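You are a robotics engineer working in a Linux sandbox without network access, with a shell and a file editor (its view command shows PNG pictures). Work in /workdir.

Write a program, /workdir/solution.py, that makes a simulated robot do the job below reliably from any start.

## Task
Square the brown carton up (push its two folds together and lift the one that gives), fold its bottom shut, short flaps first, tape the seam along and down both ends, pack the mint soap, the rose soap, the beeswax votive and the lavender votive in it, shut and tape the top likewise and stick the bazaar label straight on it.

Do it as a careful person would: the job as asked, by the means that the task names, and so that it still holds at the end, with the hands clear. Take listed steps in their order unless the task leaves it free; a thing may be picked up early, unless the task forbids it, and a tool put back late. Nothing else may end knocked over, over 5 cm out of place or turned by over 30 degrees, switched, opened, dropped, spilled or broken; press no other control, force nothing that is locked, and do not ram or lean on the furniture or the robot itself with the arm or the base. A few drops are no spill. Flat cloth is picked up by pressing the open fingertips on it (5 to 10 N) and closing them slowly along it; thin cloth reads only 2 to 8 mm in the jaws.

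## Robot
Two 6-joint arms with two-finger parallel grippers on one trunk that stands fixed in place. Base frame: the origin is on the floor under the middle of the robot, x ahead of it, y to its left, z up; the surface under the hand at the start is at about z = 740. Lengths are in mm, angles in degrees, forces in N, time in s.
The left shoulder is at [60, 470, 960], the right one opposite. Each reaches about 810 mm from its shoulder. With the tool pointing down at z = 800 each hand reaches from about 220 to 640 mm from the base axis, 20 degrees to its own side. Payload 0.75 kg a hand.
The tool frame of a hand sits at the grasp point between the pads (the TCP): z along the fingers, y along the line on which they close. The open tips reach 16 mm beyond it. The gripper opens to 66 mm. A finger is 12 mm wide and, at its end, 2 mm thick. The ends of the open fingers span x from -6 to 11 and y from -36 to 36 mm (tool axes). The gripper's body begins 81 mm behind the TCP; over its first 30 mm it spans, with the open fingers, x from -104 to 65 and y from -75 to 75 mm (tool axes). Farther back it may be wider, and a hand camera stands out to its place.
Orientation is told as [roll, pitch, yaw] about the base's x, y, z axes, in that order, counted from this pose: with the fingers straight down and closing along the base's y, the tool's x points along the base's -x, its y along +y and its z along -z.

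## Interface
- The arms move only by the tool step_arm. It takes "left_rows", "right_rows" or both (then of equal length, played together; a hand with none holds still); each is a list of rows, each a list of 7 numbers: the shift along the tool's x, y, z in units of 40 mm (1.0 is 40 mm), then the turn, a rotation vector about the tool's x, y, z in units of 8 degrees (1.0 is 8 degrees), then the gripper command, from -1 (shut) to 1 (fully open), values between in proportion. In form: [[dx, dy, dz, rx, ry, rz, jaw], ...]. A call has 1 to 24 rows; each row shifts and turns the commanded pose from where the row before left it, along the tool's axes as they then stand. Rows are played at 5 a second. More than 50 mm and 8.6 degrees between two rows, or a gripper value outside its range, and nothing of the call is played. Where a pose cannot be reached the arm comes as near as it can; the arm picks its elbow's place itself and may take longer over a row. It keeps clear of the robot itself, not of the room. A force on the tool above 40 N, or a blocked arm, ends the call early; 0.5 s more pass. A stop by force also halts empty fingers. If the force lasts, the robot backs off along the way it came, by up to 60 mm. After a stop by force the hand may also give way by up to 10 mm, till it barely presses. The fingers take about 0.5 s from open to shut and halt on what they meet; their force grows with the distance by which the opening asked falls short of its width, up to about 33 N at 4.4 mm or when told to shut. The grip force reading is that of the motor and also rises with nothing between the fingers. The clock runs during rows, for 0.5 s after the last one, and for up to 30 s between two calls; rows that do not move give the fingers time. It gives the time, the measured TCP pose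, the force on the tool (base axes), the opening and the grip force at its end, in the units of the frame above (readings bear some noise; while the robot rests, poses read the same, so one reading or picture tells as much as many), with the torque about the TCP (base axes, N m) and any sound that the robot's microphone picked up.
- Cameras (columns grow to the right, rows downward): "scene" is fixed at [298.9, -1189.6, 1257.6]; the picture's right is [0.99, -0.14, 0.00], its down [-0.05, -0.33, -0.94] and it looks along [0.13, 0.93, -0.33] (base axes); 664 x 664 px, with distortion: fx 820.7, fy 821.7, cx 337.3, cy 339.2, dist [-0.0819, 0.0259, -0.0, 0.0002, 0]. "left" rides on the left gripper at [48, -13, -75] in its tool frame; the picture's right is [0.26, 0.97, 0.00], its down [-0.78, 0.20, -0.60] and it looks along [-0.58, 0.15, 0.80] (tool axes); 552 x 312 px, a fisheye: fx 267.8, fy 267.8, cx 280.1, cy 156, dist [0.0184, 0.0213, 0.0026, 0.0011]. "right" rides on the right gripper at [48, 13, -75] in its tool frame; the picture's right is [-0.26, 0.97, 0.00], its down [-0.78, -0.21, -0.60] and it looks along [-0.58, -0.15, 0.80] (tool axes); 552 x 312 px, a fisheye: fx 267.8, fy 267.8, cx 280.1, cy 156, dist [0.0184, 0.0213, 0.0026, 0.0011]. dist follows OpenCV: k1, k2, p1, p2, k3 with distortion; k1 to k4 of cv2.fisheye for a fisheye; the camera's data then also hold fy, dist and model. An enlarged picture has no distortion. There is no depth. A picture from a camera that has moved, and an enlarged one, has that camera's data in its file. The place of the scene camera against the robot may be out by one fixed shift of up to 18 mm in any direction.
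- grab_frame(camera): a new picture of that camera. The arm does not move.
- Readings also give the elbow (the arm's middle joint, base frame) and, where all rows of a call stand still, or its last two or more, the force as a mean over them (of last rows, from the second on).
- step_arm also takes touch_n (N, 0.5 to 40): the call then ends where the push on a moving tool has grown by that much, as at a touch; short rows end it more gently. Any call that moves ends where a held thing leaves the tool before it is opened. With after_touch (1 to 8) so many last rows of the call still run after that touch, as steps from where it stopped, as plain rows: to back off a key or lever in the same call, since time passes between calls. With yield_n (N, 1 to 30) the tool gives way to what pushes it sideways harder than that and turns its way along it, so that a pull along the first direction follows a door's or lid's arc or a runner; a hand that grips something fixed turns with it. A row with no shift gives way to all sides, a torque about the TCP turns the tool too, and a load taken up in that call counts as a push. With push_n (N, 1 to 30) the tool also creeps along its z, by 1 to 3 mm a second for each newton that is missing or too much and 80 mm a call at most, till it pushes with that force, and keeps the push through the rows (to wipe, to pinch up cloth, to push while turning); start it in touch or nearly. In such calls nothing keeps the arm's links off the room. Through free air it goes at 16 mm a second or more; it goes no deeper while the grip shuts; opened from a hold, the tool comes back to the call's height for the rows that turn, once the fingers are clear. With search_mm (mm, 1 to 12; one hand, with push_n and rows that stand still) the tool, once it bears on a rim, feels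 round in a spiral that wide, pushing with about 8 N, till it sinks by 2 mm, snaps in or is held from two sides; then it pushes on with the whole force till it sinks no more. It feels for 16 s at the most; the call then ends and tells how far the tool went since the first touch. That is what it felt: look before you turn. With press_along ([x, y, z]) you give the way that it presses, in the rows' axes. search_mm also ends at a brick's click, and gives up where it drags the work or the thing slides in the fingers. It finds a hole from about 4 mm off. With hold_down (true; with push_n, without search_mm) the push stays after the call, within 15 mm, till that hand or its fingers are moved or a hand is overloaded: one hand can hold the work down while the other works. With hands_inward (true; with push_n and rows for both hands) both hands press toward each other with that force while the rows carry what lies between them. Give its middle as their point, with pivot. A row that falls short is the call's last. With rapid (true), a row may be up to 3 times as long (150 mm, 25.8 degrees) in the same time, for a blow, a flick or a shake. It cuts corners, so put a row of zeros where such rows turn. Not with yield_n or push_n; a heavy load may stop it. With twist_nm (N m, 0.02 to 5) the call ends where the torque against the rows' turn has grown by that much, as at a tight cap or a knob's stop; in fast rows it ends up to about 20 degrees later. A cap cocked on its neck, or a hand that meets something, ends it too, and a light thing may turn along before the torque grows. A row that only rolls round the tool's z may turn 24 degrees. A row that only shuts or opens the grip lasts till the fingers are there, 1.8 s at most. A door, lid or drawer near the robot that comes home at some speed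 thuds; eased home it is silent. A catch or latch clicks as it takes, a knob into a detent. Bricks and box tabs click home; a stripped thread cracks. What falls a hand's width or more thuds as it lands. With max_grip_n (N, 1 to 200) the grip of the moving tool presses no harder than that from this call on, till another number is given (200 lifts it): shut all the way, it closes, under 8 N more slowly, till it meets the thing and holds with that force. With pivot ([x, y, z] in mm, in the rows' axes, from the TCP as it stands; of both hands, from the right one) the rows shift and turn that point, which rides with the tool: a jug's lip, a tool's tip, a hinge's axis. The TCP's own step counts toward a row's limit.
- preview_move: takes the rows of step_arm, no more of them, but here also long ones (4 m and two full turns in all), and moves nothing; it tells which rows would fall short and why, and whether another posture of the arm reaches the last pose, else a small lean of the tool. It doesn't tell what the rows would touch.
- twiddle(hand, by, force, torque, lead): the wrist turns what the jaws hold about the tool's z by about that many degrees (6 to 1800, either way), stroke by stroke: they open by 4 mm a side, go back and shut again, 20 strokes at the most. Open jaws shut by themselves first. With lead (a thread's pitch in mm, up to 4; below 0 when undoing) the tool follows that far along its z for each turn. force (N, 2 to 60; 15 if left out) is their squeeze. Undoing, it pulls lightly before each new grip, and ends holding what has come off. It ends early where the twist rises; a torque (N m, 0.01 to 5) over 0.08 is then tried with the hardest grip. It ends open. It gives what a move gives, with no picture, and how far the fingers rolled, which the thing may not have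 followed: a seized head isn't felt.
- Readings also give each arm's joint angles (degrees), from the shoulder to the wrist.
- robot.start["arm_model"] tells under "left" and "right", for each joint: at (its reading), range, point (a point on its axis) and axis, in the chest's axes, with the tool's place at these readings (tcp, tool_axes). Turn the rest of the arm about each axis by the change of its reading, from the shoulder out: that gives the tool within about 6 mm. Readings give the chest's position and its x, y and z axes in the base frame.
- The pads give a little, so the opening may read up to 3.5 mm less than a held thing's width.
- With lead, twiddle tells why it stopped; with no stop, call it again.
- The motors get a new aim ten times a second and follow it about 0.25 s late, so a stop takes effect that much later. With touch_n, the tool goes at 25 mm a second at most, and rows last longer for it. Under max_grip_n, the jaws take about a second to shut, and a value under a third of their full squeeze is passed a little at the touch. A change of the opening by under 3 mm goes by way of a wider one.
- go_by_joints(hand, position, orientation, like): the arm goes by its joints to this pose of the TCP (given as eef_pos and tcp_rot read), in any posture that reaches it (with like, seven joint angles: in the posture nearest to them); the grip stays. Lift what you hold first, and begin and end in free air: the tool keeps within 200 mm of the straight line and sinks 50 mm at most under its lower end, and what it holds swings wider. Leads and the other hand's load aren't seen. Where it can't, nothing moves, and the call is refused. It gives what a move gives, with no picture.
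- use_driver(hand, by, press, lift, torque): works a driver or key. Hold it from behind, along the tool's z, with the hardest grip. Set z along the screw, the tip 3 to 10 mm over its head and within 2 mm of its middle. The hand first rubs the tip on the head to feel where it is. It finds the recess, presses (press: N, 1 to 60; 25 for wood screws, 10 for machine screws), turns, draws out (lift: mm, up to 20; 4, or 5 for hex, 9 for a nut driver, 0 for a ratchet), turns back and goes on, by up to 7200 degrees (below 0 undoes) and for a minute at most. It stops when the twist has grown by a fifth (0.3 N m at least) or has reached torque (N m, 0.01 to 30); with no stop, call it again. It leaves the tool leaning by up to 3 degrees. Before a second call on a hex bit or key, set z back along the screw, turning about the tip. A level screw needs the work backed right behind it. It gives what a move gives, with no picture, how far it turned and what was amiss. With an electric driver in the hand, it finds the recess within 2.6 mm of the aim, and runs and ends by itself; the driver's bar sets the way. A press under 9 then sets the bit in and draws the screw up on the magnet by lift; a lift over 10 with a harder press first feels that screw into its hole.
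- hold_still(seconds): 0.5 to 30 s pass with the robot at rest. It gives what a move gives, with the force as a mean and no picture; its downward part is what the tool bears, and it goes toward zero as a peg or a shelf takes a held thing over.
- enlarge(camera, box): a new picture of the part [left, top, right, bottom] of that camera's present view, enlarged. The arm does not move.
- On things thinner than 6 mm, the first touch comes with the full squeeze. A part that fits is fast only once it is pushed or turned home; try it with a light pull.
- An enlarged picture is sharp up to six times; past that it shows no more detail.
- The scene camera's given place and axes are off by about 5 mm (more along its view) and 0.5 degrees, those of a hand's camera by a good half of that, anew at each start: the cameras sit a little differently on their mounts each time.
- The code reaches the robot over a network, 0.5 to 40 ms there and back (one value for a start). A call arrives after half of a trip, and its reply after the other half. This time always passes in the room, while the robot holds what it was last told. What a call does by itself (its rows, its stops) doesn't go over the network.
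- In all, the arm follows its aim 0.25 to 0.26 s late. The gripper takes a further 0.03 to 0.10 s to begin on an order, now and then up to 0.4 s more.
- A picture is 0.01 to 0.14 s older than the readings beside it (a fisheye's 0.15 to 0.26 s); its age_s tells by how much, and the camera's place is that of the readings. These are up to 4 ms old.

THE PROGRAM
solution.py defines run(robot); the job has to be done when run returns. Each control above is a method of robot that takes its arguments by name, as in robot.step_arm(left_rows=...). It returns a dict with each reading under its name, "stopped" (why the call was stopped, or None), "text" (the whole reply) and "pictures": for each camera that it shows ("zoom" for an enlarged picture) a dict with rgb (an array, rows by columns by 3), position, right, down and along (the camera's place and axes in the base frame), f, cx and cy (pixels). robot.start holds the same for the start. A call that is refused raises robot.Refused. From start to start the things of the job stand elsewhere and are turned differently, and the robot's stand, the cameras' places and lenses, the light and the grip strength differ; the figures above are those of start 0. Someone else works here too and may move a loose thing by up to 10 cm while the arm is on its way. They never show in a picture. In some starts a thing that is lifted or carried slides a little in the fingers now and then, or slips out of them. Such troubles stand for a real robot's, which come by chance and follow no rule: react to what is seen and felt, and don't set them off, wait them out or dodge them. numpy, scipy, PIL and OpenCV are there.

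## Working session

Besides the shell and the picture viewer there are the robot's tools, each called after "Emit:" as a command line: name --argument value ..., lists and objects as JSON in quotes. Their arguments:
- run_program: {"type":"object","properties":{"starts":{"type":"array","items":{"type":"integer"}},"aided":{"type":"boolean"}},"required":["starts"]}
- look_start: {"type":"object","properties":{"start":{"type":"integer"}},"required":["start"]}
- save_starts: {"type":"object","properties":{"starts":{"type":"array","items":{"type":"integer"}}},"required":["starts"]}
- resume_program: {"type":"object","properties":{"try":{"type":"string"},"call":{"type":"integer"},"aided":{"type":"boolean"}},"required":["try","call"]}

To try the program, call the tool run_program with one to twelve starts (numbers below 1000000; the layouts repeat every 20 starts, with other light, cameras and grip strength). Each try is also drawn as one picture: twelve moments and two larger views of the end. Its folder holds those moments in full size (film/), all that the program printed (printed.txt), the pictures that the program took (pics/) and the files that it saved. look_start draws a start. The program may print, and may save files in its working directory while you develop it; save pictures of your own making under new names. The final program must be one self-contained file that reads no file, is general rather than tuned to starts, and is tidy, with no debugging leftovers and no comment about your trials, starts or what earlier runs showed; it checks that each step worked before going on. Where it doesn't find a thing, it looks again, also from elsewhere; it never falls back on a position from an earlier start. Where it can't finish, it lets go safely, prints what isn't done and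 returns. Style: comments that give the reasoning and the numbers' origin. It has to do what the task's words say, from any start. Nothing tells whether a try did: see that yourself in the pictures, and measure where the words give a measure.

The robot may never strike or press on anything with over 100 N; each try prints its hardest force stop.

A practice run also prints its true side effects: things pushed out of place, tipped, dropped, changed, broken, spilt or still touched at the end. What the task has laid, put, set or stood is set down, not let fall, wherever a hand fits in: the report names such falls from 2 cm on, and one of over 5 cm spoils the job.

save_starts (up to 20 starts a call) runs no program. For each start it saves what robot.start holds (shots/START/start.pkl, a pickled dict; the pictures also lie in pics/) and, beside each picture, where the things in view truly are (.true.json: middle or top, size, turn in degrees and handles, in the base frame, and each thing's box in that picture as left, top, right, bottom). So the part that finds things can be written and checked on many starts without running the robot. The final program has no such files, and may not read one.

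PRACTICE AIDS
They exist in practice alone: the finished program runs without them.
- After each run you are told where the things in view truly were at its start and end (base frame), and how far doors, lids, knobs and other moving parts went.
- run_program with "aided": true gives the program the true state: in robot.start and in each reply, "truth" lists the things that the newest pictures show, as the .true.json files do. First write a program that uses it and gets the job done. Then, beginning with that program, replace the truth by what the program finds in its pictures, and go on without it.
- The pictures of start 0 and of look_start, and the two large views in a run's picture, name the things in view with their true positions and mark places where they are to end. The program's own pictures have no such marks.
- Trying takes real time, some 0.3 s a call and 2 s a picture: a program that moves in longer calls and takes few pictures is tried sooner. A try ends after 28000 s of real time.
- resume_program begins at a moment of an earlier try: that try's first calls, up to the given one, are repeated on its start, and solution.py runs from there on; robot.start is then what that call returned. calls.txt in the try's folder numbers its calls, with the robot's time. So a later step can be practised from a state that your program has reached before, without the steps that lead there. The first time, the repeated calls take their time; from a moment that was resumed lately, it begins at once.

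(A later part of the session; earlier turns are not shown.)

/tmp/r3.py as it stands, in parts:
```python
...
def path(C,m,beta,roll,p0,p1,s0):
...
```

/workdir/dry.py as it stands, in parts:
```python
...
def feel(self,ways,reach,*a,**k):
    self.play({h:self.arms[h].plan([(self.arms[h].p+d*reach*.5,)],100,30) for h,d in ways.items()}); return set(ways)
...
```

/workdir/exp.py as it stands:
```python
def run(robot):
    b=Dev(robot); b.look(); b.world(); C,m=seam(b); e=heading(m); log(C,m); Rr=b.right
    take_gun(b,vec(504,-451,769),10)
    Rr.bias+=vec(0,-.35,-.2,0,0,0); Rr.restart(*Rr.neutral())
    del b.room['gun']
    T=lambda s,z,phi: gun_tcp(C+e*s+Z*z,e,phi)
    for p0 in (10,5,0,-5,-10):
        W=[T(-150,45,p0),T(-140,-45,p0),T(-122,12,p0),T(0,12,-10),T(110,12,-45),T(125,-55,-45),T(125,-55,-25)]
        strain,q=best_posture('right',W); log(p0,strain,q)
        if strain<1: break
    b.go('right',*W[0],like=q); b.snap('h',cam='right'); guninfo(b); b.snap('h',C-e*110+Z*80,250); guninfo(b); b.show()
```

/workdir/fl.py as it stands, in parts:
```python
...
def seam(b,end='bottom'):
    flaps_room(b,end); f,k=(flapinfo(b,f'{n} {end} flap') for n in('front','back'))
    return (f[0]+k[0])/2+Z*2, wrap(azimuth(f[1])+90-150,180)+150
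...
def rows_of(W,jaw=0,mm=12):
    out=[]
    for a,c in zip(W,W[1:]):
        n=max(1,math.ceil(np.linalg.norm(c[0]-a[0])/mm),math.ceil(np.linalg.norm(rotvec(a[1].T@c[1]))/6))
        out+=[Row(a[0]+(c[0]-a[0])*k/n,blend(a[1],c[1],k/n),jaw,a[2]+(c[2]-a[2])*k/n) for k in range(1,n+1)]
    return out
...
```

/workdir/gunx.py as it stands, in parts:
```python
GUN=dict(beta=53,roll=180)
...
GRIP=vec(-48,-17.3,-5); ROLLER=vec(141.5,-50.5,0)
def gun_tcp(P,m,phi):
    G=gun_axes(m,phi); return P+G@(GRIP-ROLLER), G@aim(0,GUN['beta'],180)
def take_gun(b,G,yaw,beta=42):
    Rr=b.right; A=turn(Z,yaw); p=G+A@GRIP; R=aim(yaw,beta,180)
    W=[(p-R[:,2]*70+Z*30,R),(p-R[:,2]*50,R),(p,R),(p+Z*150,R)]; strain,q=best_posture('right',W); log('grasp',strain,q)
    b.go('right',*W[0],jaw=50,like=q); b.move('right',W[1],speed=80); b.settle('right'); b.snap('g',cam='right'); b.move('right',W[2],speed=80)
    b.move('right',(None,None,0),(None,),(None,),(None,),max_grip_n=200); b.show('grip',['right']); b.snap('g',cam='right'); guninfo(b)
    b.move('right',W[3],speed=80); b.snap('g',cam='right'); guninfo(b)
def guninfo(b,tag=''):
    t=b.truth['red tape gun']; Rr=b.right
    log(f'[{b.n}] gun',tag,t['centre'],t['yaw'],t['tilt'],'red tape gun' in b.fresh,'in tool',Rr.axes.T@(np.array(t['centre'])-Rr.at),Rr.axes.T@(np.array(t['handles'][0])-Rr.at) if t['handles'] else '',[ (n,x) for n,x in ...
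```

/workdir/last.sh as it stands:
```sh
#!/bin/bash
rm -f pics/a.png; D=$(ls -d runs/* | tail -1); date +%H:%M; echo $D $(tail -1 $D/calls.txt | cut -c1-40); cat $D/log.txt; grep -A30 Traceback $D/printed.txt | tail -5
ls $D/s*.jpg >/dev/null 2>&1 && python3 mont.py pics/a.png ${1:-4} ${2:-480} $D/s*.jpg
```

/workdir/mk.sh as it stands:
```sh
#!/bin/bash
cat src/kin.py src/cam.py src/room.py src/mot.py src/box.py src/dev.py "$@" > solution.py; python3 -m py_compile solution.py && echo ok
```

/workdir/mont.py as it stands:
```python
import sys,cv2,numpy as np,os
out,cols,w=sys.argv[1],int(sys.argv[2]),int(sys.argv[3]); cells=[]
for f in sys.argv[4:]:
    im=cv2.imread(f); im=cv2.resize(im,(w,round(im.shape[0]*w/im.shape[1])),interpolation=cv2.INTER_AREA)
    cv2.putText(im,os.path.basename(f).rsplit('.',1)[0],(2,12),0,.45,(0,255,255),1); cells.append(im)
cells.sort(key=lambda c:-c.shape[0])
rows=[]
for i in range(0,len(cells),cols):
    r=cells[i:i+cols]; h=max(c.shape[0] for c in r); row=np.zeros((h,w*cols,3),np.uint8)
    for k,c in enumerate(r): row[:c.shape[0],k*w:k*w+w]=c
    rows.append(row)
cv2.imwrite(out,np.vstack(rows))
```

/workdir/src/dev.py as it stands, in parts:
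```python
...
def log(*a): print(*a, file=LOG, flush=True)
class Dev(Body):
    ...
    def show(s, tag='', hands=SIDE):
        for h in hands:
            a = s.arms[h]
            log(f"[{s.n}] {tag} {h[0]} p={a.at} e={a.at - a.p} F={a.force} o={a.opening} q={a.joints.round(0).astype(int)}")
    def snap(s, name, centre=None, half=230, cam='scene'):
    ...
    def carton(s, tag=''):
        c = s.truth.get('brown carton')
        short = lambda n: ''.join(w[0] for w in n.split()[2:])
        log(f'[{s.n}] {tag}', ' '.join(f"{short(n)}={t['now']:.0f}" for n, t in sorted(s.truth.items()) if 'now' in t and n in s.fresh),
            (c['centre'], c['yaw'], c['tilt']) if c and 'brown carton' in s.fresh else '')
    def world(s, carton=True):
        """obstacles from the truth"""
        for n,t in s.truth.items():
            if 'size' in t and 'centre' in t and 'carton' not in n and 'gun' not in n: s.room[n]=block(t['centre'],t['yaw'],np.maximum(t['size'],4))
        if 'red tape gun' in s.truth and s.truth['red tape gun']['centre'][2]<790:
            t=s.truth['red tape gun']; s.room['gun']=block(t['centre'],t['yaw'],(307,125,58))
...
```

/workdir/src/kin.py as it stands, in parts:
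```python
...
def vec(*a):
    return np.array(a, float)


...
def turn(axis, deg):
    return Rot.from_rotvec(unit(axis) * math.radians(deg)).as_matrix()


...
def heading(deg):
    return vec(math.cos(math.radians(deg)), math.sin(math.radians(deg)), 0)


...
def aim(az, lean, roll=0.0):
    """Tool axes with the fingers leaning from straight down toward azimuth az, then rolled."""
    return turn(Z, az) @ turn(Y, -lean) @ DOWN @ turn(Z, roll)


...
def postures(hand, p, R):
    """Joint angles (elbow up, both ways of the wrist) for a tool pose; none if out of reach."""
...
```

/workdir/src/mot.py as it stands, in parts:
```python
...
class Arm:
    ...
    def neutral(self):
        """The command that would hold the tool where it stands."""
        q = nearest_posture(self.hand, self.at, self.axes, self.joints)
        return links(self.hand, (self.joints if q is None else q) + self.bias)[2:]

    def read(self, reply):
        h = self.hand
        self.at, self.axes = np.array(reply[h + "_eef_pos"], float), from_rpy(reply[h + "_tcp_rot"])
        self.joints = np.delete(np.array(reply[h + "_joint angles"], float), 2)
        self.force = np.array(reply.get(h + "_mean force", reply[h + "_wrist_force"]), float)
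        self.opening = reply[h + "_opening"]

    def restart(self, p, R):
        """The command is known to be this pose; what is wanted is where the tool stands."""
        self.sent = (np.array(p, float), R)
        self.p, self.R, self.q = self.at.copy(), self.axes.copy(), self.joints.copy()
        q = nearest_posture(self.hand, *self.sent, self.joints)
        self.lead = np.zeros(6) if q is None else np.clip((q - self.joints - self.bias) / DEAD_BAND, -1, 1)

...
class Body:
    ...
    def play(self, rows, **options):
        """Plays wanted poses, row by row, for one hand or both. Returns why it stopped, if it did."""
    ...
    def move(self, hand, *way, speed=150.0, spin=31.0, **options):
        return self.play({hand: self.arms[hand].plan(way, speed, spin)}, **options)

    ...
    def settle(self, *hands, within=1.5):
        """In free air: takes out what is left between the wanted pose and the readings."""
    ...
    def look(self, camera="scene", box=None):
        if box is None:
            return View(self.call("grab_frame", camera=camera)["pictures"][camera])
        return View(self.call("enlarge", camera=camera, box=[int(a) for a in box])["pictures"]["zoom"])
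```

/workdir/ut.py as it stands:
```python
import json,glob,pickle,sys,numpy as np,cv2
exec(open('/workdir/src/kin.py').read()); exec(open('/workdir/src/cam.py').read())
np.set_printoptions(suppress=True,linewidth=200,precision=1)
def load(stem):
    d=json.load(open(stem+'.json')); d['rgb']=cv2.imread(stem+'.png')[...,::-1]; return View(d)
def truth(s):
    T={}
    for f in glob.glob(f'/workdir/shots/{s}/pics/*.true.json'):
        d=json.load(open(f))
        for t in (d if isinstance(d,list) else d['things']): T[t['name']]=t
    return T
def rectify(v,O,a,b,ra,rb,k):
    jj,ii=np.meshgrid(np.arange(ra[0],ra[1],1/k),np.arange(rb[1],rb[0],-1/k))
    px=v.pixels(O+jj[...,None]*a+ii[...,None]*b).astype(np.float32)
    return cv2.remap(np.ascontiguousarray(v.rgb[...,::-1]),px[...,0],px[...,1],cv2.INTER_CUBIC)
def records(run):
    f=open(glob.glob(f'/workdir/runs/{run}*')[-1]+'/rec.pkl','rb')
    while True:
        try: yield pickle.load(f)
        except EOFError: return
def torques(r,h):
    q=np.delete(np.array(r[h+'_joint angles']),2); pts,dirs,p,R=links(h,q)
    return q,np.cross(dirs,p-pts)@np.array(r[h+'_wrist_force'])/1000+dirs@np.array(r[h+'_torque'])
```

```bash
cd /workdir && cat > /tmp/r4.py <<'E'
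import sys; sys.path.insert(0,'/workdir')
from ut import *
exec(open('/workdir/gunx.py').read())
for G,yaw in ((vec(504,-451,769),10),(vec(516,-468,769),22),(vec(560,-520,769),-10)):
  for beta in (30,36,42,46):
    A=turn(Z,yaw); p=G+A@GRIP; R=aim(yaw,beta,180)
    print(G[:2],beta,*[postures('right',w,R)[0][3:].round() for w in (p-R[:,2]*70+Z*30,p-R[:,2]*50,p,p+Z*40,p+Z*100)])
E
python3 /tmp/r4.py; grep -h "red tape gun" -r runs/*/printed.txt 2>/dev/null | head -3
```

```text
[ 504. -451.] 30 [ 36.  14. 130.] [80.  8. 87.] [122.   8.  45.] [ 67.   8. 100.] [ 26.  17. 143.]
[ 504. -451.] 36 [87. 10. 79.] [133.  14.  32.] [148.  17.  18.] [127.  11.  40.] [ 57.  11. 111.]
[ 504. -451.] 42 [129.  17.  35.] [149.  24.  15.] [156.  27.  10.] [147.  20.  19.] [110.  12.  57.]
[ 504. -451.] 46 [141.  24.  22.] [153.  32.   9.] [158.  34.   6.] [152.  27.  13.] [131.  16.  36.]
[ 516. -468.] 30 [ 46.  25. 103.] [63. 19. 85.] [80. 17. 70.] [60. 19. 91.] [ 39.  26. 113.]
[ 516. -468.] 36 [69. 24. 78.] [90. 22. 56.] [105.  21.  44.] [86. 20. 63.] [59. 24. 93.]
[ 516. -468.] 42 [90. 28. 54.] [108.  28.  36.] [119.  28.  28.] [107.  25.  42.] [81. 24. 70.]
[ 516. -468.] 46 [101.  32.  41.] [116.  33.  26.] [125.  33.  21.] [115.  30.  32.] [94. 27. 56.]
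[ 560. -520.] 30 [  -8.   14. -169.] [ -17.    6. -160.] [ -51.    2. -127.] [ -12.    8. -165.] [  -5.   18. -172.]
[ 560. -520.] 36 [ -40.    4. -137.] [-157.    6.  -20.] [-167.    9.  -10.] [-136.    3.  -41.] [ -13.    9. -164.]
[ 560. -520.] 42 [-162.    9.  -15.] [-171.   17.   -6.] [-173.   19.   -4.] [-169.   13.   -8.] [-116.    3.  -62.]
[ 560. -520.] 46 [-169.   17.   -7.] [-173.   25.   -4.] [-174.   26.   -3.] [-172.   19.   -5.] [-161.    8.  -16.]
[{"name": "mint soap", "centre": [352.0, 87.0, 753.0], "size": [46.0, 70.0, 26.0], "yaw": 80.0, "tilt": 0, "foot_top_z": [740.0, 766.0]}, {"name": "brown carton inside", "top": [429.0, -99.0, 818.0], "size": [208.0, 138.0], "yaw": -97.0}, {"name": "rose soap", "centre": [454.0, 107.0, 753.0], "size": [46.0, 70.0, 26.0], "yaw": 168.0, "tilt": 0, "foot_top_z": [740.0, 766.0]}, {"name": "beeswax votive", "centre": [385.0, 200.0, 758.0], "size": [48.0, 48.0, 36.0], "yaw": 64.0, "tilt": 0, "foot_top_z": [740.0, 776.0]}, {"name": "lavender votive", "centre": [567.0, 69.0, 758.0], "size": [48.0, 48.0, 36.0], "yaw": 111.0, "tilt": 0, "foot_top_z": [740.0, 776.0]}, {"name": "bazaar label", "centre": [561.0, 187.0, 815.0], "size": [76.0, 114.0, 0.0], "yaw": -75.0, "tilt": 0, "foot_top_z": [814.0, 816.0]}, {"name": "red tape gun", "centre": [516.0, -468.0, 769.0], "size": [307.0, 125.0, 58.0], "yaw": 22.0, "tilt": 0, "foot_top_z": [740.0, 798.0], "handles": [[436.0, -519.0, 769.0]]}, {"name": "brown carton right wall", "centre": [449.0, -288.0, 744.0], "moves": "turns", "axis": [-0.99, 0.13, 0.0], "pivot": [459.0, -214.0, 743.0], "now": 2.0, "shut_open": [90.0, 0.0]}, {"name": "brown carton right bottom flap", "centre": [365.0, -277.0, 744.0], "handles": [[338.0, -250.0, 744.0]], "moves": "turns", "axis": [0.13, 0.99, -0.03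], "pivot": [403.0, -282.0, 744.0], "now": -0.0, "shut_open": [90.0, 0.0]}, {"name": "brown carton right top flap", "centre": [533.0, -299.0, 744.0], "handles": [[563.0, -303.0, 744.0]], "moves": "turns", "axis": [-0.13, -0.99, 0.03], "pivot": [496.0, -294.0, 744.0], "now": -0.0, "shut_open": [90.0, 0.0]}, {"name": "brown carton back wall", "centre": [454.0, -253.0, 751.0], "moves": "turns", "axis": [-0.99, 0.13, 0.0], "pivot": [440.0, -362.0, 749.0], "now": 178.0, "shut_open": [90.0, 0.0]}, {"name": "brown carton back bottom flap", "centre": [366.0, -242.0, 751.0], "handles": [[331.0, -273.0, 751.0]], "moves": "turns", "axis": [-0.13, -0.99, 0.0], "pivot": [403.0, -247.0, 751.0], "now": 0.0, "shut_open": [90.0, 0.0]}, {"name": "brown carton back top flap", "centre": [542.0, -265.0, 751.0], "handles": [[571.0, -268.0, 751.0]], "moves": "turns", "axis": [0.13, 0.99, 0.0], "pivot": [504.0, -260.0, 751.0], "now": 0.0, "shut_open": [90.0, 0.0]}, {"name": "brown carton left bottom flap", "centre": [393.0, -59.0, 748.0], "handles": [[360.0, -79.0, 749.0]], "moves": "turns", "axis": [-0.13, -0.99, 0.03], "pivot": [431.0, -64.0, 748.0], "now": 0.0, "shut_open": [90.0, 0.0]}, {"name": "label feeder", "centre": [586.0, 194.0, 777.0], "size": [120.0, 118.0, 75.0], "yaw": -75.0, "tilt": 0, "foot_top_z": [740.0, 815.0]}, {"name": "brown carton front bottom flap", "centre": [385.0, -93.0, 742.0], "handles": [[360.0, -54.0, 742.0]], "moves": "turns", "axis": [0.13, 0.99, 0.0], "pivot": [423.0, -98.0, 742.0], "now": 0.0, "shut_open": [90.0, 0.0]}]
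```

```bash
cd /workdir && python3 - <<'E'
s=open('gunx.py').read()
s=s.replace("(p+Z*150,R)]; strain","(p+Z*60,R)]; strain")
s=s.replace("def guninfo","""GUN_BALLS=[(36,9,0,58),(135,-45,0,32),(95,-25,0,32),(-140,-17,0,20),(-100,-17,0,20)]
def gun_load():
    A=aim(0,GUN['beta'],180); return np.array([[*(A.T@(vec(*g[:3])-GRIP)),g[3]] for g in GUN_BALLS])
def guninfo""")
open('gunx.py','w').write(s)
s=open('exp.py').read()
s=s.replace("del b.room['gun']","del b.room['gun']; Rr.load=gun_load()")
open('exp.py','w').write(s)
E
./mk.sh gunx.py sq.py fl.py tp.py exp.py; python3 dry.py 13 049 100
```

```text
ok
dry ok 16 calls 21 s
```

Emit:
resume_program --try "049_start13" --call 145 --aided true

```text
start 13: the program ran to its end; ended at 200 s after 19 calls; force stops 0; side effects: bazaar carton back bottom is still touched; bazaar gun is still touched; bazaar carton front bottom is still touched; picture: runs/050_start13/film.png
truly, at the start (base frame, mm): brown carton middle [460.0, -50.0, 742.0], turned -90.0 degrees; mint soap middle [413.0, 246.0, 753.0], turned -174.0 degrees; brown carton inside top [415.0, -50.0, 818.0], turned -90.0 degrees; rose soap middle [516.0, 263.0, 753.0], turned -86.0 degrees; beeswax votive middle [401.0, 97.0, 758.0], turned 82.0 degrees; lavender votive middle [643.0, 102.0, 758.0], turned 173.0 degrees; bazaar label middle [625.0, 220.0, 815.0], turned -90.0 degrees; brown carton front bottom flap middle [371.0, -50.0, 742.0], turned to 0.0 degrees (shut 90.0, open 0.0); brown carton left bottom flap middle [375.0, -15.0, 748.0], turned to 0.0 degrees (shut 90.0, open 0.0); brown carton back bottom flap middle [371.0, -200.0, 751.0], turned to 0.0 degrees (shut 90.0, open 0.0); brown carton left wall middle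 [460.0, -15.0, 748.0], turned to 2.0 degrees (shut 90.0, open 0.0); brown carton back wall middle [460.0, -200.0, 751.0], turned to 178.0 degrees (shut 90.0, open 0.0); brown carton right bottom flap middle [375.0, -235.0, 744.0], turned to -0.0 degrees (shut 90.0, open 0.0); label feeder middle [651.0, 220.0, 777.0], turned -90.0 degrees; brown carton right wall middle [460.0, -235.0, 744.0], turned to 2.0 degrees (shut 90.0, open 0.0); brown carton left top flap middle [545.0, -15.0, 748.0], turned to 0.0 degrees (shut 90.0, open 0.0)
truly, at the end (base frame, mm): brown carton middle [517.0, -115.0, 865.0], turned 131.0 degrees; mint soap middle [413.0, 246.0, 753.0], turned -174.0 degrees; brown carton inside top [459.0, -165.0, 911.0], turned 131.0 degrees; rose soap middle [516.0, 263.0, 753.0], turned -86.0 degrees; beeswax votive middle [402.0, 118.0, 758.0], turned 81.0 degrees; lavender votive middle [643.0, 102.0, 758.0], turned 173.0 degrees; bazaar label middle [625.0, 220.0, 815.0], turned -90.0 degrees; brown carton right bottom flap middle [407.0, -108.0, 911.0], turned to 92.0 degrees (shut 90.0, open 0.0); brown carton back bottom flap middle [426.0, -185.0, 917.0], turned to 90.4 degrees (shut 90.0, open 0.0); red tape gun middle [604.0, -339.0, 1101.0], turned 134.0 degrees; brown carton right wall middle [383.0, -79.0, 866.0], turned to 87.4 degrees (shut 90.0, open 0.0); brown carton front bottom flap middle [488.0, -140.0, 916.0], turned to 90.3 degrees (shut 90.0, open 0.0); brown carton back wall middle [397.0, -211.0, 866.0], turned to 92.6 degrees (shut 90.0, open 0.0); brown carton left bottom flap middle [507.0, -217.0, 912.0], turned to 90.4 degrees (shut 90.0, open 0.0); brown carton right top flap middle [383.0, -79.0, 781.0], turned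 to -0.0 degrees (shut 90.0, open 0.0); brown carton back top flap middle [397.0, -210.0, 778.0], turned to 2.0 degrees (shut 90.0, open 0.0)
truly, parts that move: brown carton front bottom flap turns from 90 (shut) to 0 (open) degrees: 0 at the start, -1.4 to 90.3 on the way, 90.3 at the end; brown carton left bottom flap turns from 90 (shut) to 0 (open) degrees: 0 at the start, 0 to 163.1 on the way, 90.4 at the end; brown carton back bottom flap turns from 90 (shut) to 0 (open) degrees: 0 at the start, -1.4 to 90.4 on the way, 90.4 at the end; brown carton left wall turns from 90 (shut) to 0 (open) degrees: 2 at the start, 2 to 87.4 on the way, 87.4 at the end; brown carton back wall turns from 90 (shut) to 0 (open) degrees: 178 at the start, 92.6 to 178 on the way, 92.6 at the end; brown carton right bottom flap turns from 90 (shut) to 0 (open) degrees: -0 at the start, -0 to 115 on the way, 92 at the end; brown carton right wall turns from 90 (shut) to 0 (open) degrees: 2 at the start, 2 to 87.4 on the way, 87.4 at the end; brown carton left top flap turns from 90 (shut) to 0 (open) degrees: 0 at the start, 0 to 0 on the way, 0 at the end
```

```bash
cd /workdir && ./last.sh 3 552 | cut -c1-190
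```

```text
20:19
runs/050_start13 164 200.0 s enlarge
[ 457.  -163.   918.5] 131.34777721969368
grasp 0.7500559456183008 [ -9.6   3.4 147.2 129.3  16.9  34.6]
[11] grip r p=[ 459.4 -475.3  763.2] e=[-0.3  1.1 -0.8] F=[-3.8 -0.5  4.2] o=22.1 q=[ -6  27 138 157  27   8]
[12] gun  [505.0, -455.0, 769.0] 12.0 0 True in tool [ 40.  -11.8  28. ] [-29.3   7.9 -34. ] []
[14] gun  [502.0, -454.0, 816.0] 10.0 11 True in tool [ 36.7 -12.   33.7] [-21.5   4.3 -39.1] []
10 0.18143571244689555 [  5.8  27.6  42.3  27.7  83.5 -28.7]
[17] gun  [604.0, -339.0, 1101.0] 134.0 90 True in tool [ 32.2 -17.8  32.3] [-24.3  -1.5 -42.3] []
[19] gun  [604.0, -339.0, 1101.0] 134.0 90 True in tool [ 32.2 -17.8  32.3] [-24.3  -1.5 -42.3] []
[19]  l p=[ 397.1 -127.3  921.6] e=[0.3 0.2 0.1] F=[-1.2 -0.2 17.9] o=0.1 q=[51 47 68 89 37 74]
[19]  r p=[ 602.3 -327.6 1148.6] e=[0. 0. 0.] F=[-11.5  -0.8  -9.8] o=22.0 q=[  5  27  42  28  84 -28]
```

View /workdir/pics/a.png

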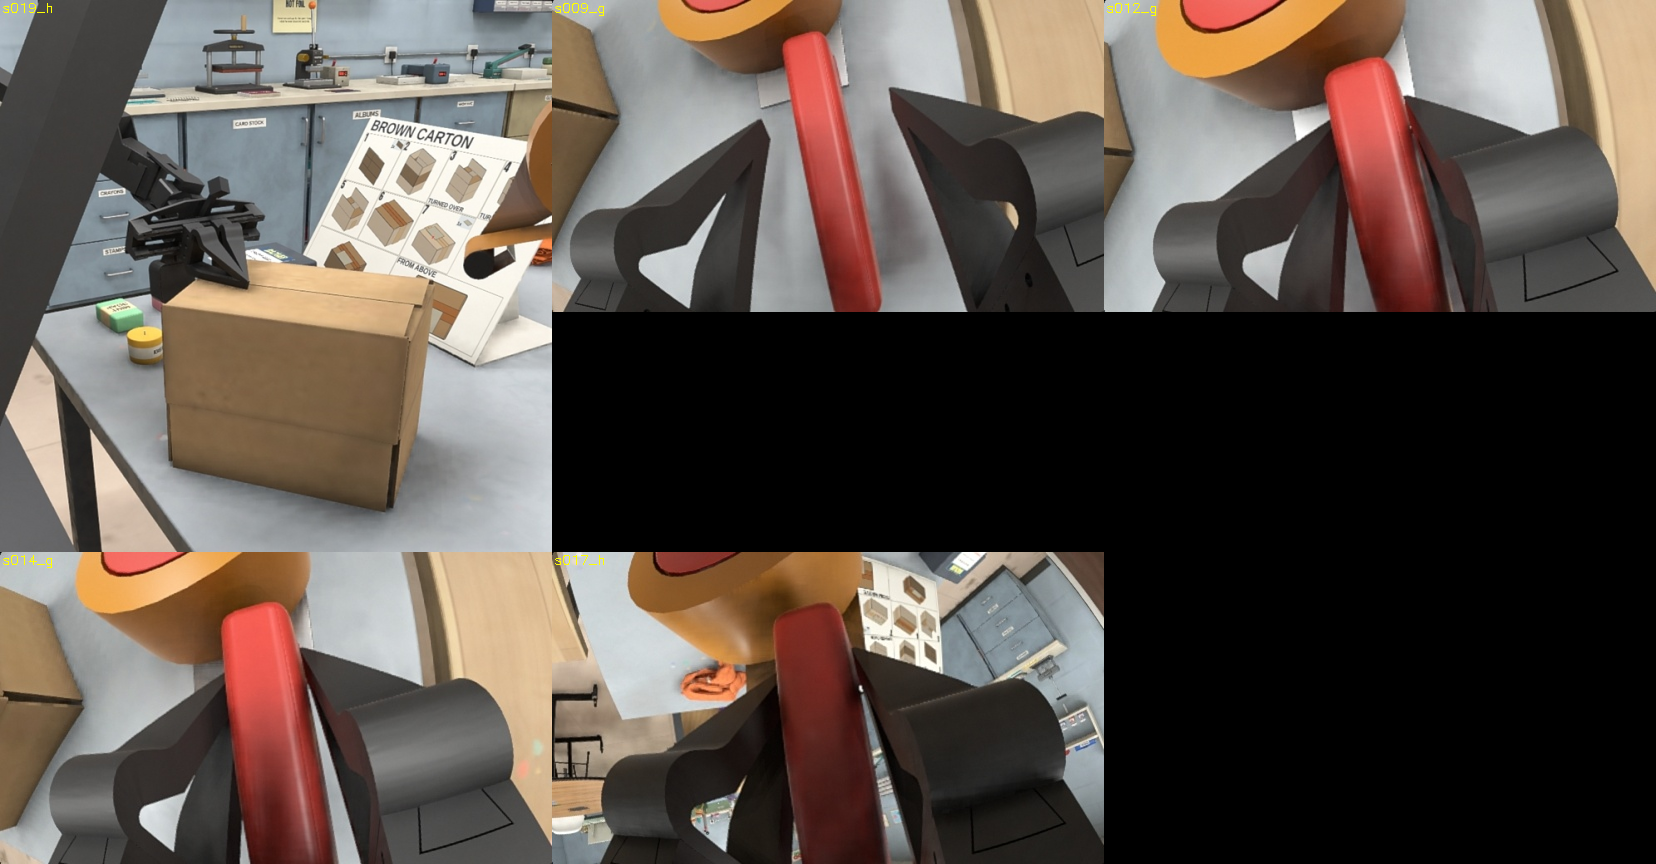

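```bash
cd /workdir
cat > tp.py <<'E'
O3=np.zeros(3)
def gplay(b,C,e,W,mm=10,**k):
    """W: (s,z,phi,push along e,push down)"""
    Rr=b.right; P=[(Rr.p,Rr.R,Rr.push)]+[(*gun_tcp(C+e*w[0]+Z*w[1],e,w[2]),e*w[3]-Z*w[4]) for w in W]
    return b.play({'right':rows_of(P,0,mm)},**k)
def tape_test(b):
    Rr=b.right; Rr.bias+=vec(0,-.35,-.2,0,0,0); Rr.restart(*Rr.neutral())
    C,m=seam(b); e=heading(m); log(C,m); M=C+Z*10
    T=lambda s,z,phi: gun_tcp(C+e*s+Z*z,e,phi)
    G=lambda *W,**k: gplay(b,C,e,W,**k)
    def see(tag,s,half=110): b.show(tag,['right']); b.snap(tag,M+e*s-Z*20,half); b.carton()
    G((-145,-40,10,0,0)); b.settle('right'); see('near',-110)
    G((-124,-40,10,0,0),(-124,-40,10,6,0),(-124,-40,10,6.1,0)); see('press',-110)
    G((-124,-5,9,5,0),mm=6); see('up',-110)
    G((-121,12,5,3,0),(-112,20,2,2,0),(-100,20,0,2,0),mm=6); see('over',-110)
    b.feel({'right':-Z},40,step=3,lag=3); dz=Rr.at[2]-T(-100,12,0)[0][2]; log('dz',dz); C=C+Z*dz
    G((-100,12,0,2,8),(0,12,-5,2,8)); see('top',-50,140)
    L=b.left; L.restart(*L.neutral()); b.move('left',(L.p+Z*50,),(L.p+Z*60+Y*100,)); see('free',0,160)
    G((105,12,-45,2,8)); see('end',60,160); guninfo(b)
    G((118,9,-45,1,4),(125,0,-45,0,2),(125,-10,-45,-1,2),(125,-55,-45,-1,2),mm=6); see('down',100,130)
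    G((125,-55,-30,-2,2),mm=6); see('tilt',100,130)
    G((128,-60,-15,-2,2),mm=6); see('tilt',100,130)
    G((160,-60,-15,0,0),mm=6); see('away',100,130)
E
cat > exp.py <<'E'
def run(robot):
    b=Dev(robot); b.look(); b.world(); tape_test(b)
E
./mk.sh gunx.py sq.py fl.py tp.py exp.py; python3 dry.py 13 050 100
```

```text
ok
dry ok 28 calls 31 s
```

Emit:
resume_program --try "050_start13" --call 164 --aided true

```text
start 13: the program ran to its end; ended at 235 s after 33 calls; force stops 0; side effects: bazaar gun is still touched; picture: runs/051_start13/film.png
truly, at the start (base frame, mm): brown carton middle [460.0, -50.0, 742.0], turned -90.0 degrees; mint soap middle [413.0, 246.0, 753.0], turned -174.0 degrees; brown carton inside top [415.0, -50.0, 818.0], turned -90.0 degrees; rose soap middle [516.0, 263.0, 753.0], turned -86.0 degrees; beeswax votive middle [401.0, 97.0, 758.0], turned 82.0 degrees; lavender votive middle [643.0, 102.0, 758.0], turned 173.0 degrees; bazaar label middle [625.0, 220.0, 815.0], turned -90.0 degrees; brown carton front bottom flap middle [371.0, -50.0, 742.0], turned to 0.0 degrees (shut 90.0, open 0.0); brown carton left bottom flap middle [375.0, -15.0, 748.0], turned to 0.0 degrees (shut 90.0, open 0.0); brown carton back bottom flap middle [371.0, -200.0, 751.0], turned to 0.0 degrees (shut 90.0, open 0.0); brown carton left wall middle [460.0, -15.0, 748.0], turned to 2.0 degrees (shut 90.0, open 0.0); brown carton back wall middle [460.0, -200.0, 751.0], turned to 178.0 degrees (shut 90.0, open 0.0); brown carton right bottom flap middle [375.0, -235.0, 744.0], turned to -0.0 degrees (shut 90.0, open 0.0); label feeder middle [651.0, 220.0, 777.0], turned -90.0 degrees; brown carton right wall middle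 [460.0, -235.0, 744.0], turned to 2.0 degrees (shut 90.0, open 0.0); brown carton left top flap middle [545.0, -15.0, 748.0], turned to 0.0 degrees (shut 90.0, open 0.0)
truly, at the end (base frame, mm): brown carton middle [589.0, -118.0, 866.0], turned 102.0 degrees; mint soap middle [413.0, 246.0, 753.0], turned -174.0 degrees; brown carton inside top [514.0, -133.0, 911.0], turned 102.0 degrees; rose soap middle [516.0, 263.0, 753.0], turned -86.0 degrees; beeswax votive middle [402.0, 118.0, 758.0], turned 81.0 degrees; bazaar label middle [625.0, 220.0, 815.0], turned -90.0 degrees; red tape gun middle [348.0, -71.0, 995.0], turned -87.0 degrees; brown carton right bottom flap middle [497.0, -58.0, 912.0], turned to 92.0 degrees (shut 90.0, open 0.0); brown carton right wall middle [491.0, -20.0, 866.0], turned to 87.5 degrees (shut 90.0, open 0.0); brown carton back bottom flap middle [475.0, -134.0, 917.0], turned to 90.4 degrees (shut 90.0, open 0.0); brown carton back wall middle [438.0, -142.0, 866.0], turned to 92.5 degrees (shut 90.0, open 0.0); brown carton front bottom flap middle [552.0, -125.0, 917.0], turned to 90.3 degrees (shut 90.0, open 0.0); brown carton back top flap middle [438.0, -142.0, 778.0], turned to 0.9 degrees (shut 90.0, open 0.0); brown carton left bottom flap middle [530.0, -202.0, 913.0], turned to 90.6 degrees (shut 90.0, open 0.0); brown carton left wall middle [536.0, -239.0, 866.0], turned to 87.5 degrees (shut 90.0, open 0.0); brown carton left top flap middle [536.0, -239.0, 782.0], turned to 0.0 degrees (shut 90.0, open 0.0)
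truly, parts that move: brown carton front bottom flap turns from 90 (shut) to 0 (open) degrees: 0 at the start, 0 to 90.3 on the way, 90.3 at the end; brown carton left bottom flap turns from 90 (shut) to 0 (open) degrees: 0 at the start, 0 to 90.7 on the way, 90.6 at the end; brown carton back bottom flap turns from 90 (shut) to 0 (open) degrees: 0 at the start, 0 to 90.4 on the way, 90.4 at the end; brown carton left wall turns from 90 (shut) to 0 (open) degrees: 2 at the start, 2 to 87.5 on the way, 87.5 at the end; brown carton back wall turns from 90 (shut) to 0 (open) degrees: 178 at the start, 92.5 to 178 on the way, 92.5 at the end; brown carton right bottom flap turns from 90 (shut) to 0 (open) degrees: -0 at the start, -0 to 92.1 on the way, 92 at the end; brown carton right wall turns from 90 (shut) to 0 (open) degrees: 2 at the start, 2 to 87.5 on the way, 87.5 at the end; brown carton left top flap turns from 90 (shut) to 0 (open) degrees: 0 at the start, 0 to 0 on the way, 0 at the end
```

```bash
cd /workdir && ./last.sh 4 450 | cut -c1-190
```

```text
20:21
runs/051_start13 197 235.5 s enlarge
[ 457.  -163.   918.5] 131.34777721969368
[6] near r p=[ 599.3 -318.  1059.3] e=[-0.6 -0.2 -0.1] F=[ 2.9  0.3 -9.3] o=21.7 q=[  6  23  67  30  66 -38]
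[8]  bbf=90 btf=2 bw=93 fbf=90 lbf=90 lw=88 rbf=92 rtf=-0 rw=88 ([517.0, -115.0, 865.0], 131.0, 90)
  [9] heard: rip
[9] press r p=[ 584.2 -297.4 1060.5] e=[-1.8  4.6  1.1] F=[16.3 -1.2 -3.1] o=22.0 q=[  9  20  71  30  64 -38]
[10]  bbf=90 btf=2 bw=92 fbf=90 lbf=90 lw=88 rbf=92 rtf=-0 rw=88 ([517.0, -115.0, 865.0], 131.0, 90)
[11] up r p=[ 580.9 -295.1 1096.3] e=[-3.   4.6  0.8] F=[ 4.8 -2.8 -9.3] o=22.4 q=[ 10  20  64  28  69 -35]
[12]  bbf=90 btf=2 bw=92 fbf=90 lbf=90 lw=88 rbf=92 rtf=-0 rw=88 ([517.0, -115.0, 865.0], 131.0, 90)
[13] over r p=[ 544.2 -253.7 1128.8] e=[-4.5  6.   0.8] F=[15.8  5.5  2.6] o=21.9 q=[ 18  12  69  16  65 -26]
[14]  bbf=90 btf=2 bw=92 fbf=90 lbf=90 lw=88 rbf=92 rtf=-0 rw=88 ([517.0, -115.0, 865.0], 131.0, 90)
[19] feel right True [ 542.9 -252.1 1119.2] lag [0.3 0.1 1.6 3.3 6.2] F [13.8  4.4  3.6]
dz -0.7999999999999545
  [20] heard: snap, rip, rip, rip
[20] top r p=[ 464.2 -170.5 1122.4] e=[-7.5  1.6  1. ] F=[9.2 5.3 6.8] o=21.8 q=[36  4 80  0 58 -7]
[21]  bbf=90 btf=2 bw=92 fbf=90 lbf=90 lw=88 rbf=92 rtf=-0 rw=88 ([517.0, -115.0, 865.0], 131.0, 90)
[22] free r p=[ 464.  -170.9 1122.8] e=[-7.7  1.2  1.4] F=[7.6 4.  3.3] o=21.8 q=[36  4 80  0 58 -6]
[23]  bbf=90 btf=3 bw=92 fbf=90 lbf=90 lw=88 rbf=92 rtf=-0 rw=88 ([516.0, -116.0, 866.0], 131.0, 90)
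  [24] heard: rip, rip, rip
[24] end r p=[ 309.5    2.1 1083.2] e=[-8.9  0.  -4. ] F=[ -1.1 -11.   -1.7] o=23.1 q=[ 79  25  66 -53  81  25]
[25]  bbf=90 btf=3 bw=92 fbf=90 lbf=90 lw=88 rbf=92 rtf=-0 rw=88 ([515.0, -116.0, 866.0], 131.0, 90)
[25] gun  [344.0, -38.0, 1061.0] -48.0 88 True in tool [ 33.1 -22.6  41.1] [-21.1   3.2 -32.7] []
  [26] heard: rip
[26] down r p=[ 308.4   14.8 1042.2] e=[ 3.2 -2.3 22. ] F=[ 0.3  5.5 13.4] o=29.9 q=[ 81  28  71 -59  77  27]
[27]  bbf=90 btf=6 bw=92 fbf=90 lbf=90 lw=88 rbf=92 rtf=-0 rw=88 ([512.0, -119.0, 866.0], 131.0, 90)
[28] tilt r p=[ 339.4  -22.8 1079.7] e=[ 4.8 -6.5 36.3] F=[ 0.1  8.  18.6] o=31.1 q=[ 73  16  79 -48  66  28]
[29]  bbf=90 btf=6 bw=92 fbf=90 lbf=90 lw=88 rbf=92 rtf=-0 rw=88 ([512.0, -119.0, 866.0], 131.0, 90)
  [30] heard: snap
[30] tilt r p=[ 374.1  -62.4 1078.5] e=[  9.1 -11.5  29.2] F=[ 0.7 -1.9  3.1] o=27.2 q=[ 62   8  86 -32  54  23]
[31]  bbf=90 btf=3 bw=92 fbf=90 lbf=91 lw=88 rbf=92 rtf=-0 rw=88 ([508.0, -123.0, 874.0], 131.0, 93)
[32] away r p=[ 342.   -31.2 1053.6] e=[-1.8 -4.4  4.3] F=[ -4.2 -10.   -7.3] o=22.1 q=[ 67  12  84 -31  57  33]
[33]  bbf=90 btf=1 bw=92 fbf=90 lbf=91 lw=88 rbf=92 rtf=-0 rw=88 ([589.0, -118.0, 866.0], 102.0, 90)
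```

View /workdir/pics/a.png

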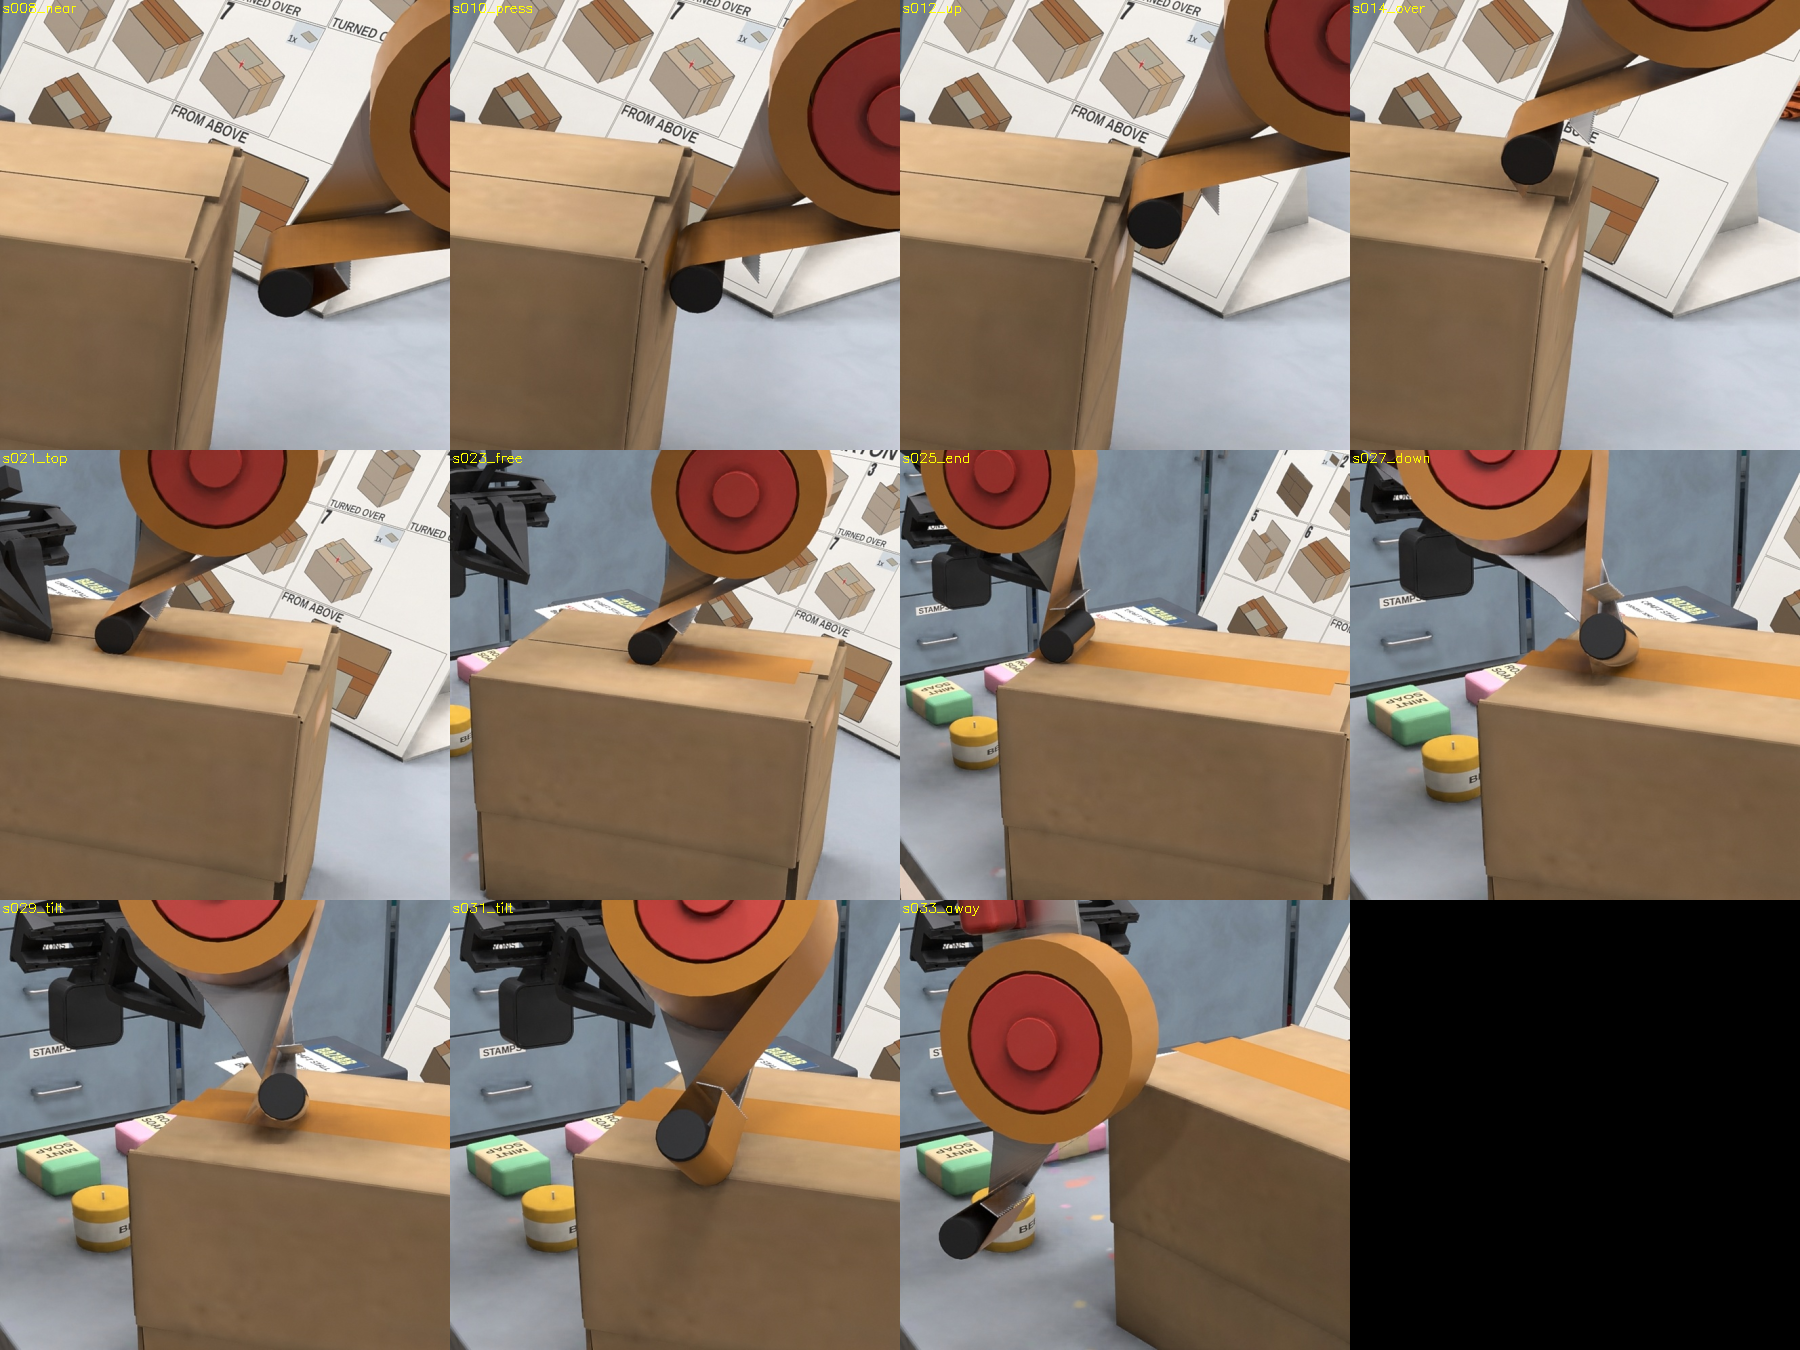

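```bash
cd /workdir; ls runs/051_start13/film runs/051_start13/pics | head -40; python3 - <<'E'
import cv2,numpy as np,glob
a=cv2.imread('/workdir/runs/051_start13/film.png'); print(a.shape)
ims=[cv2.imread(f'/workdir/runs/051_start13/{n}.jpg') for n in ('s010_press','s012_up','s014_over')]; print(ims[0].shape)
h=ims[0].shape[0]
cv2.imwrite('/workdir/pics/a.png',np.hstack([cv2.resize(i[int(h*.2):int(h*.8),int(h*.25):int(h*.75)],(600,720),interpolation=cv2.INTER_CUBIC) for i in ims]))
E
```

```text
runs/051_start13/film:
00_173s.png
01_183s.png
02_183s.png
03_197s.png
04_200s.png
05_200s.png
06_200s.png
07_204s.png
08_218s.png
09_232s.png
10_232s.png
11_235s.png

runs/051_start13/pics:
197_zoom.json
197_zoom.png
198_scene.json
198_scene.png
199_scene.json
199_scene.png
204_scene.json
204_scene.png
205_zoom.json
205_zoom.png
207_zoom.json
207_zoom.png
209_zoom.json
209_zoom.png
211_zoom.json
211_zoom.png
219_zoom.json
219_zoom.png
221_zoom.json
221_zoom.png
223_zoom.json
223_zoom.png
225_zoom.json
225_zoom.png
228_zoom.json
(1000, 1280, 3)
(664, 664, 3)
```

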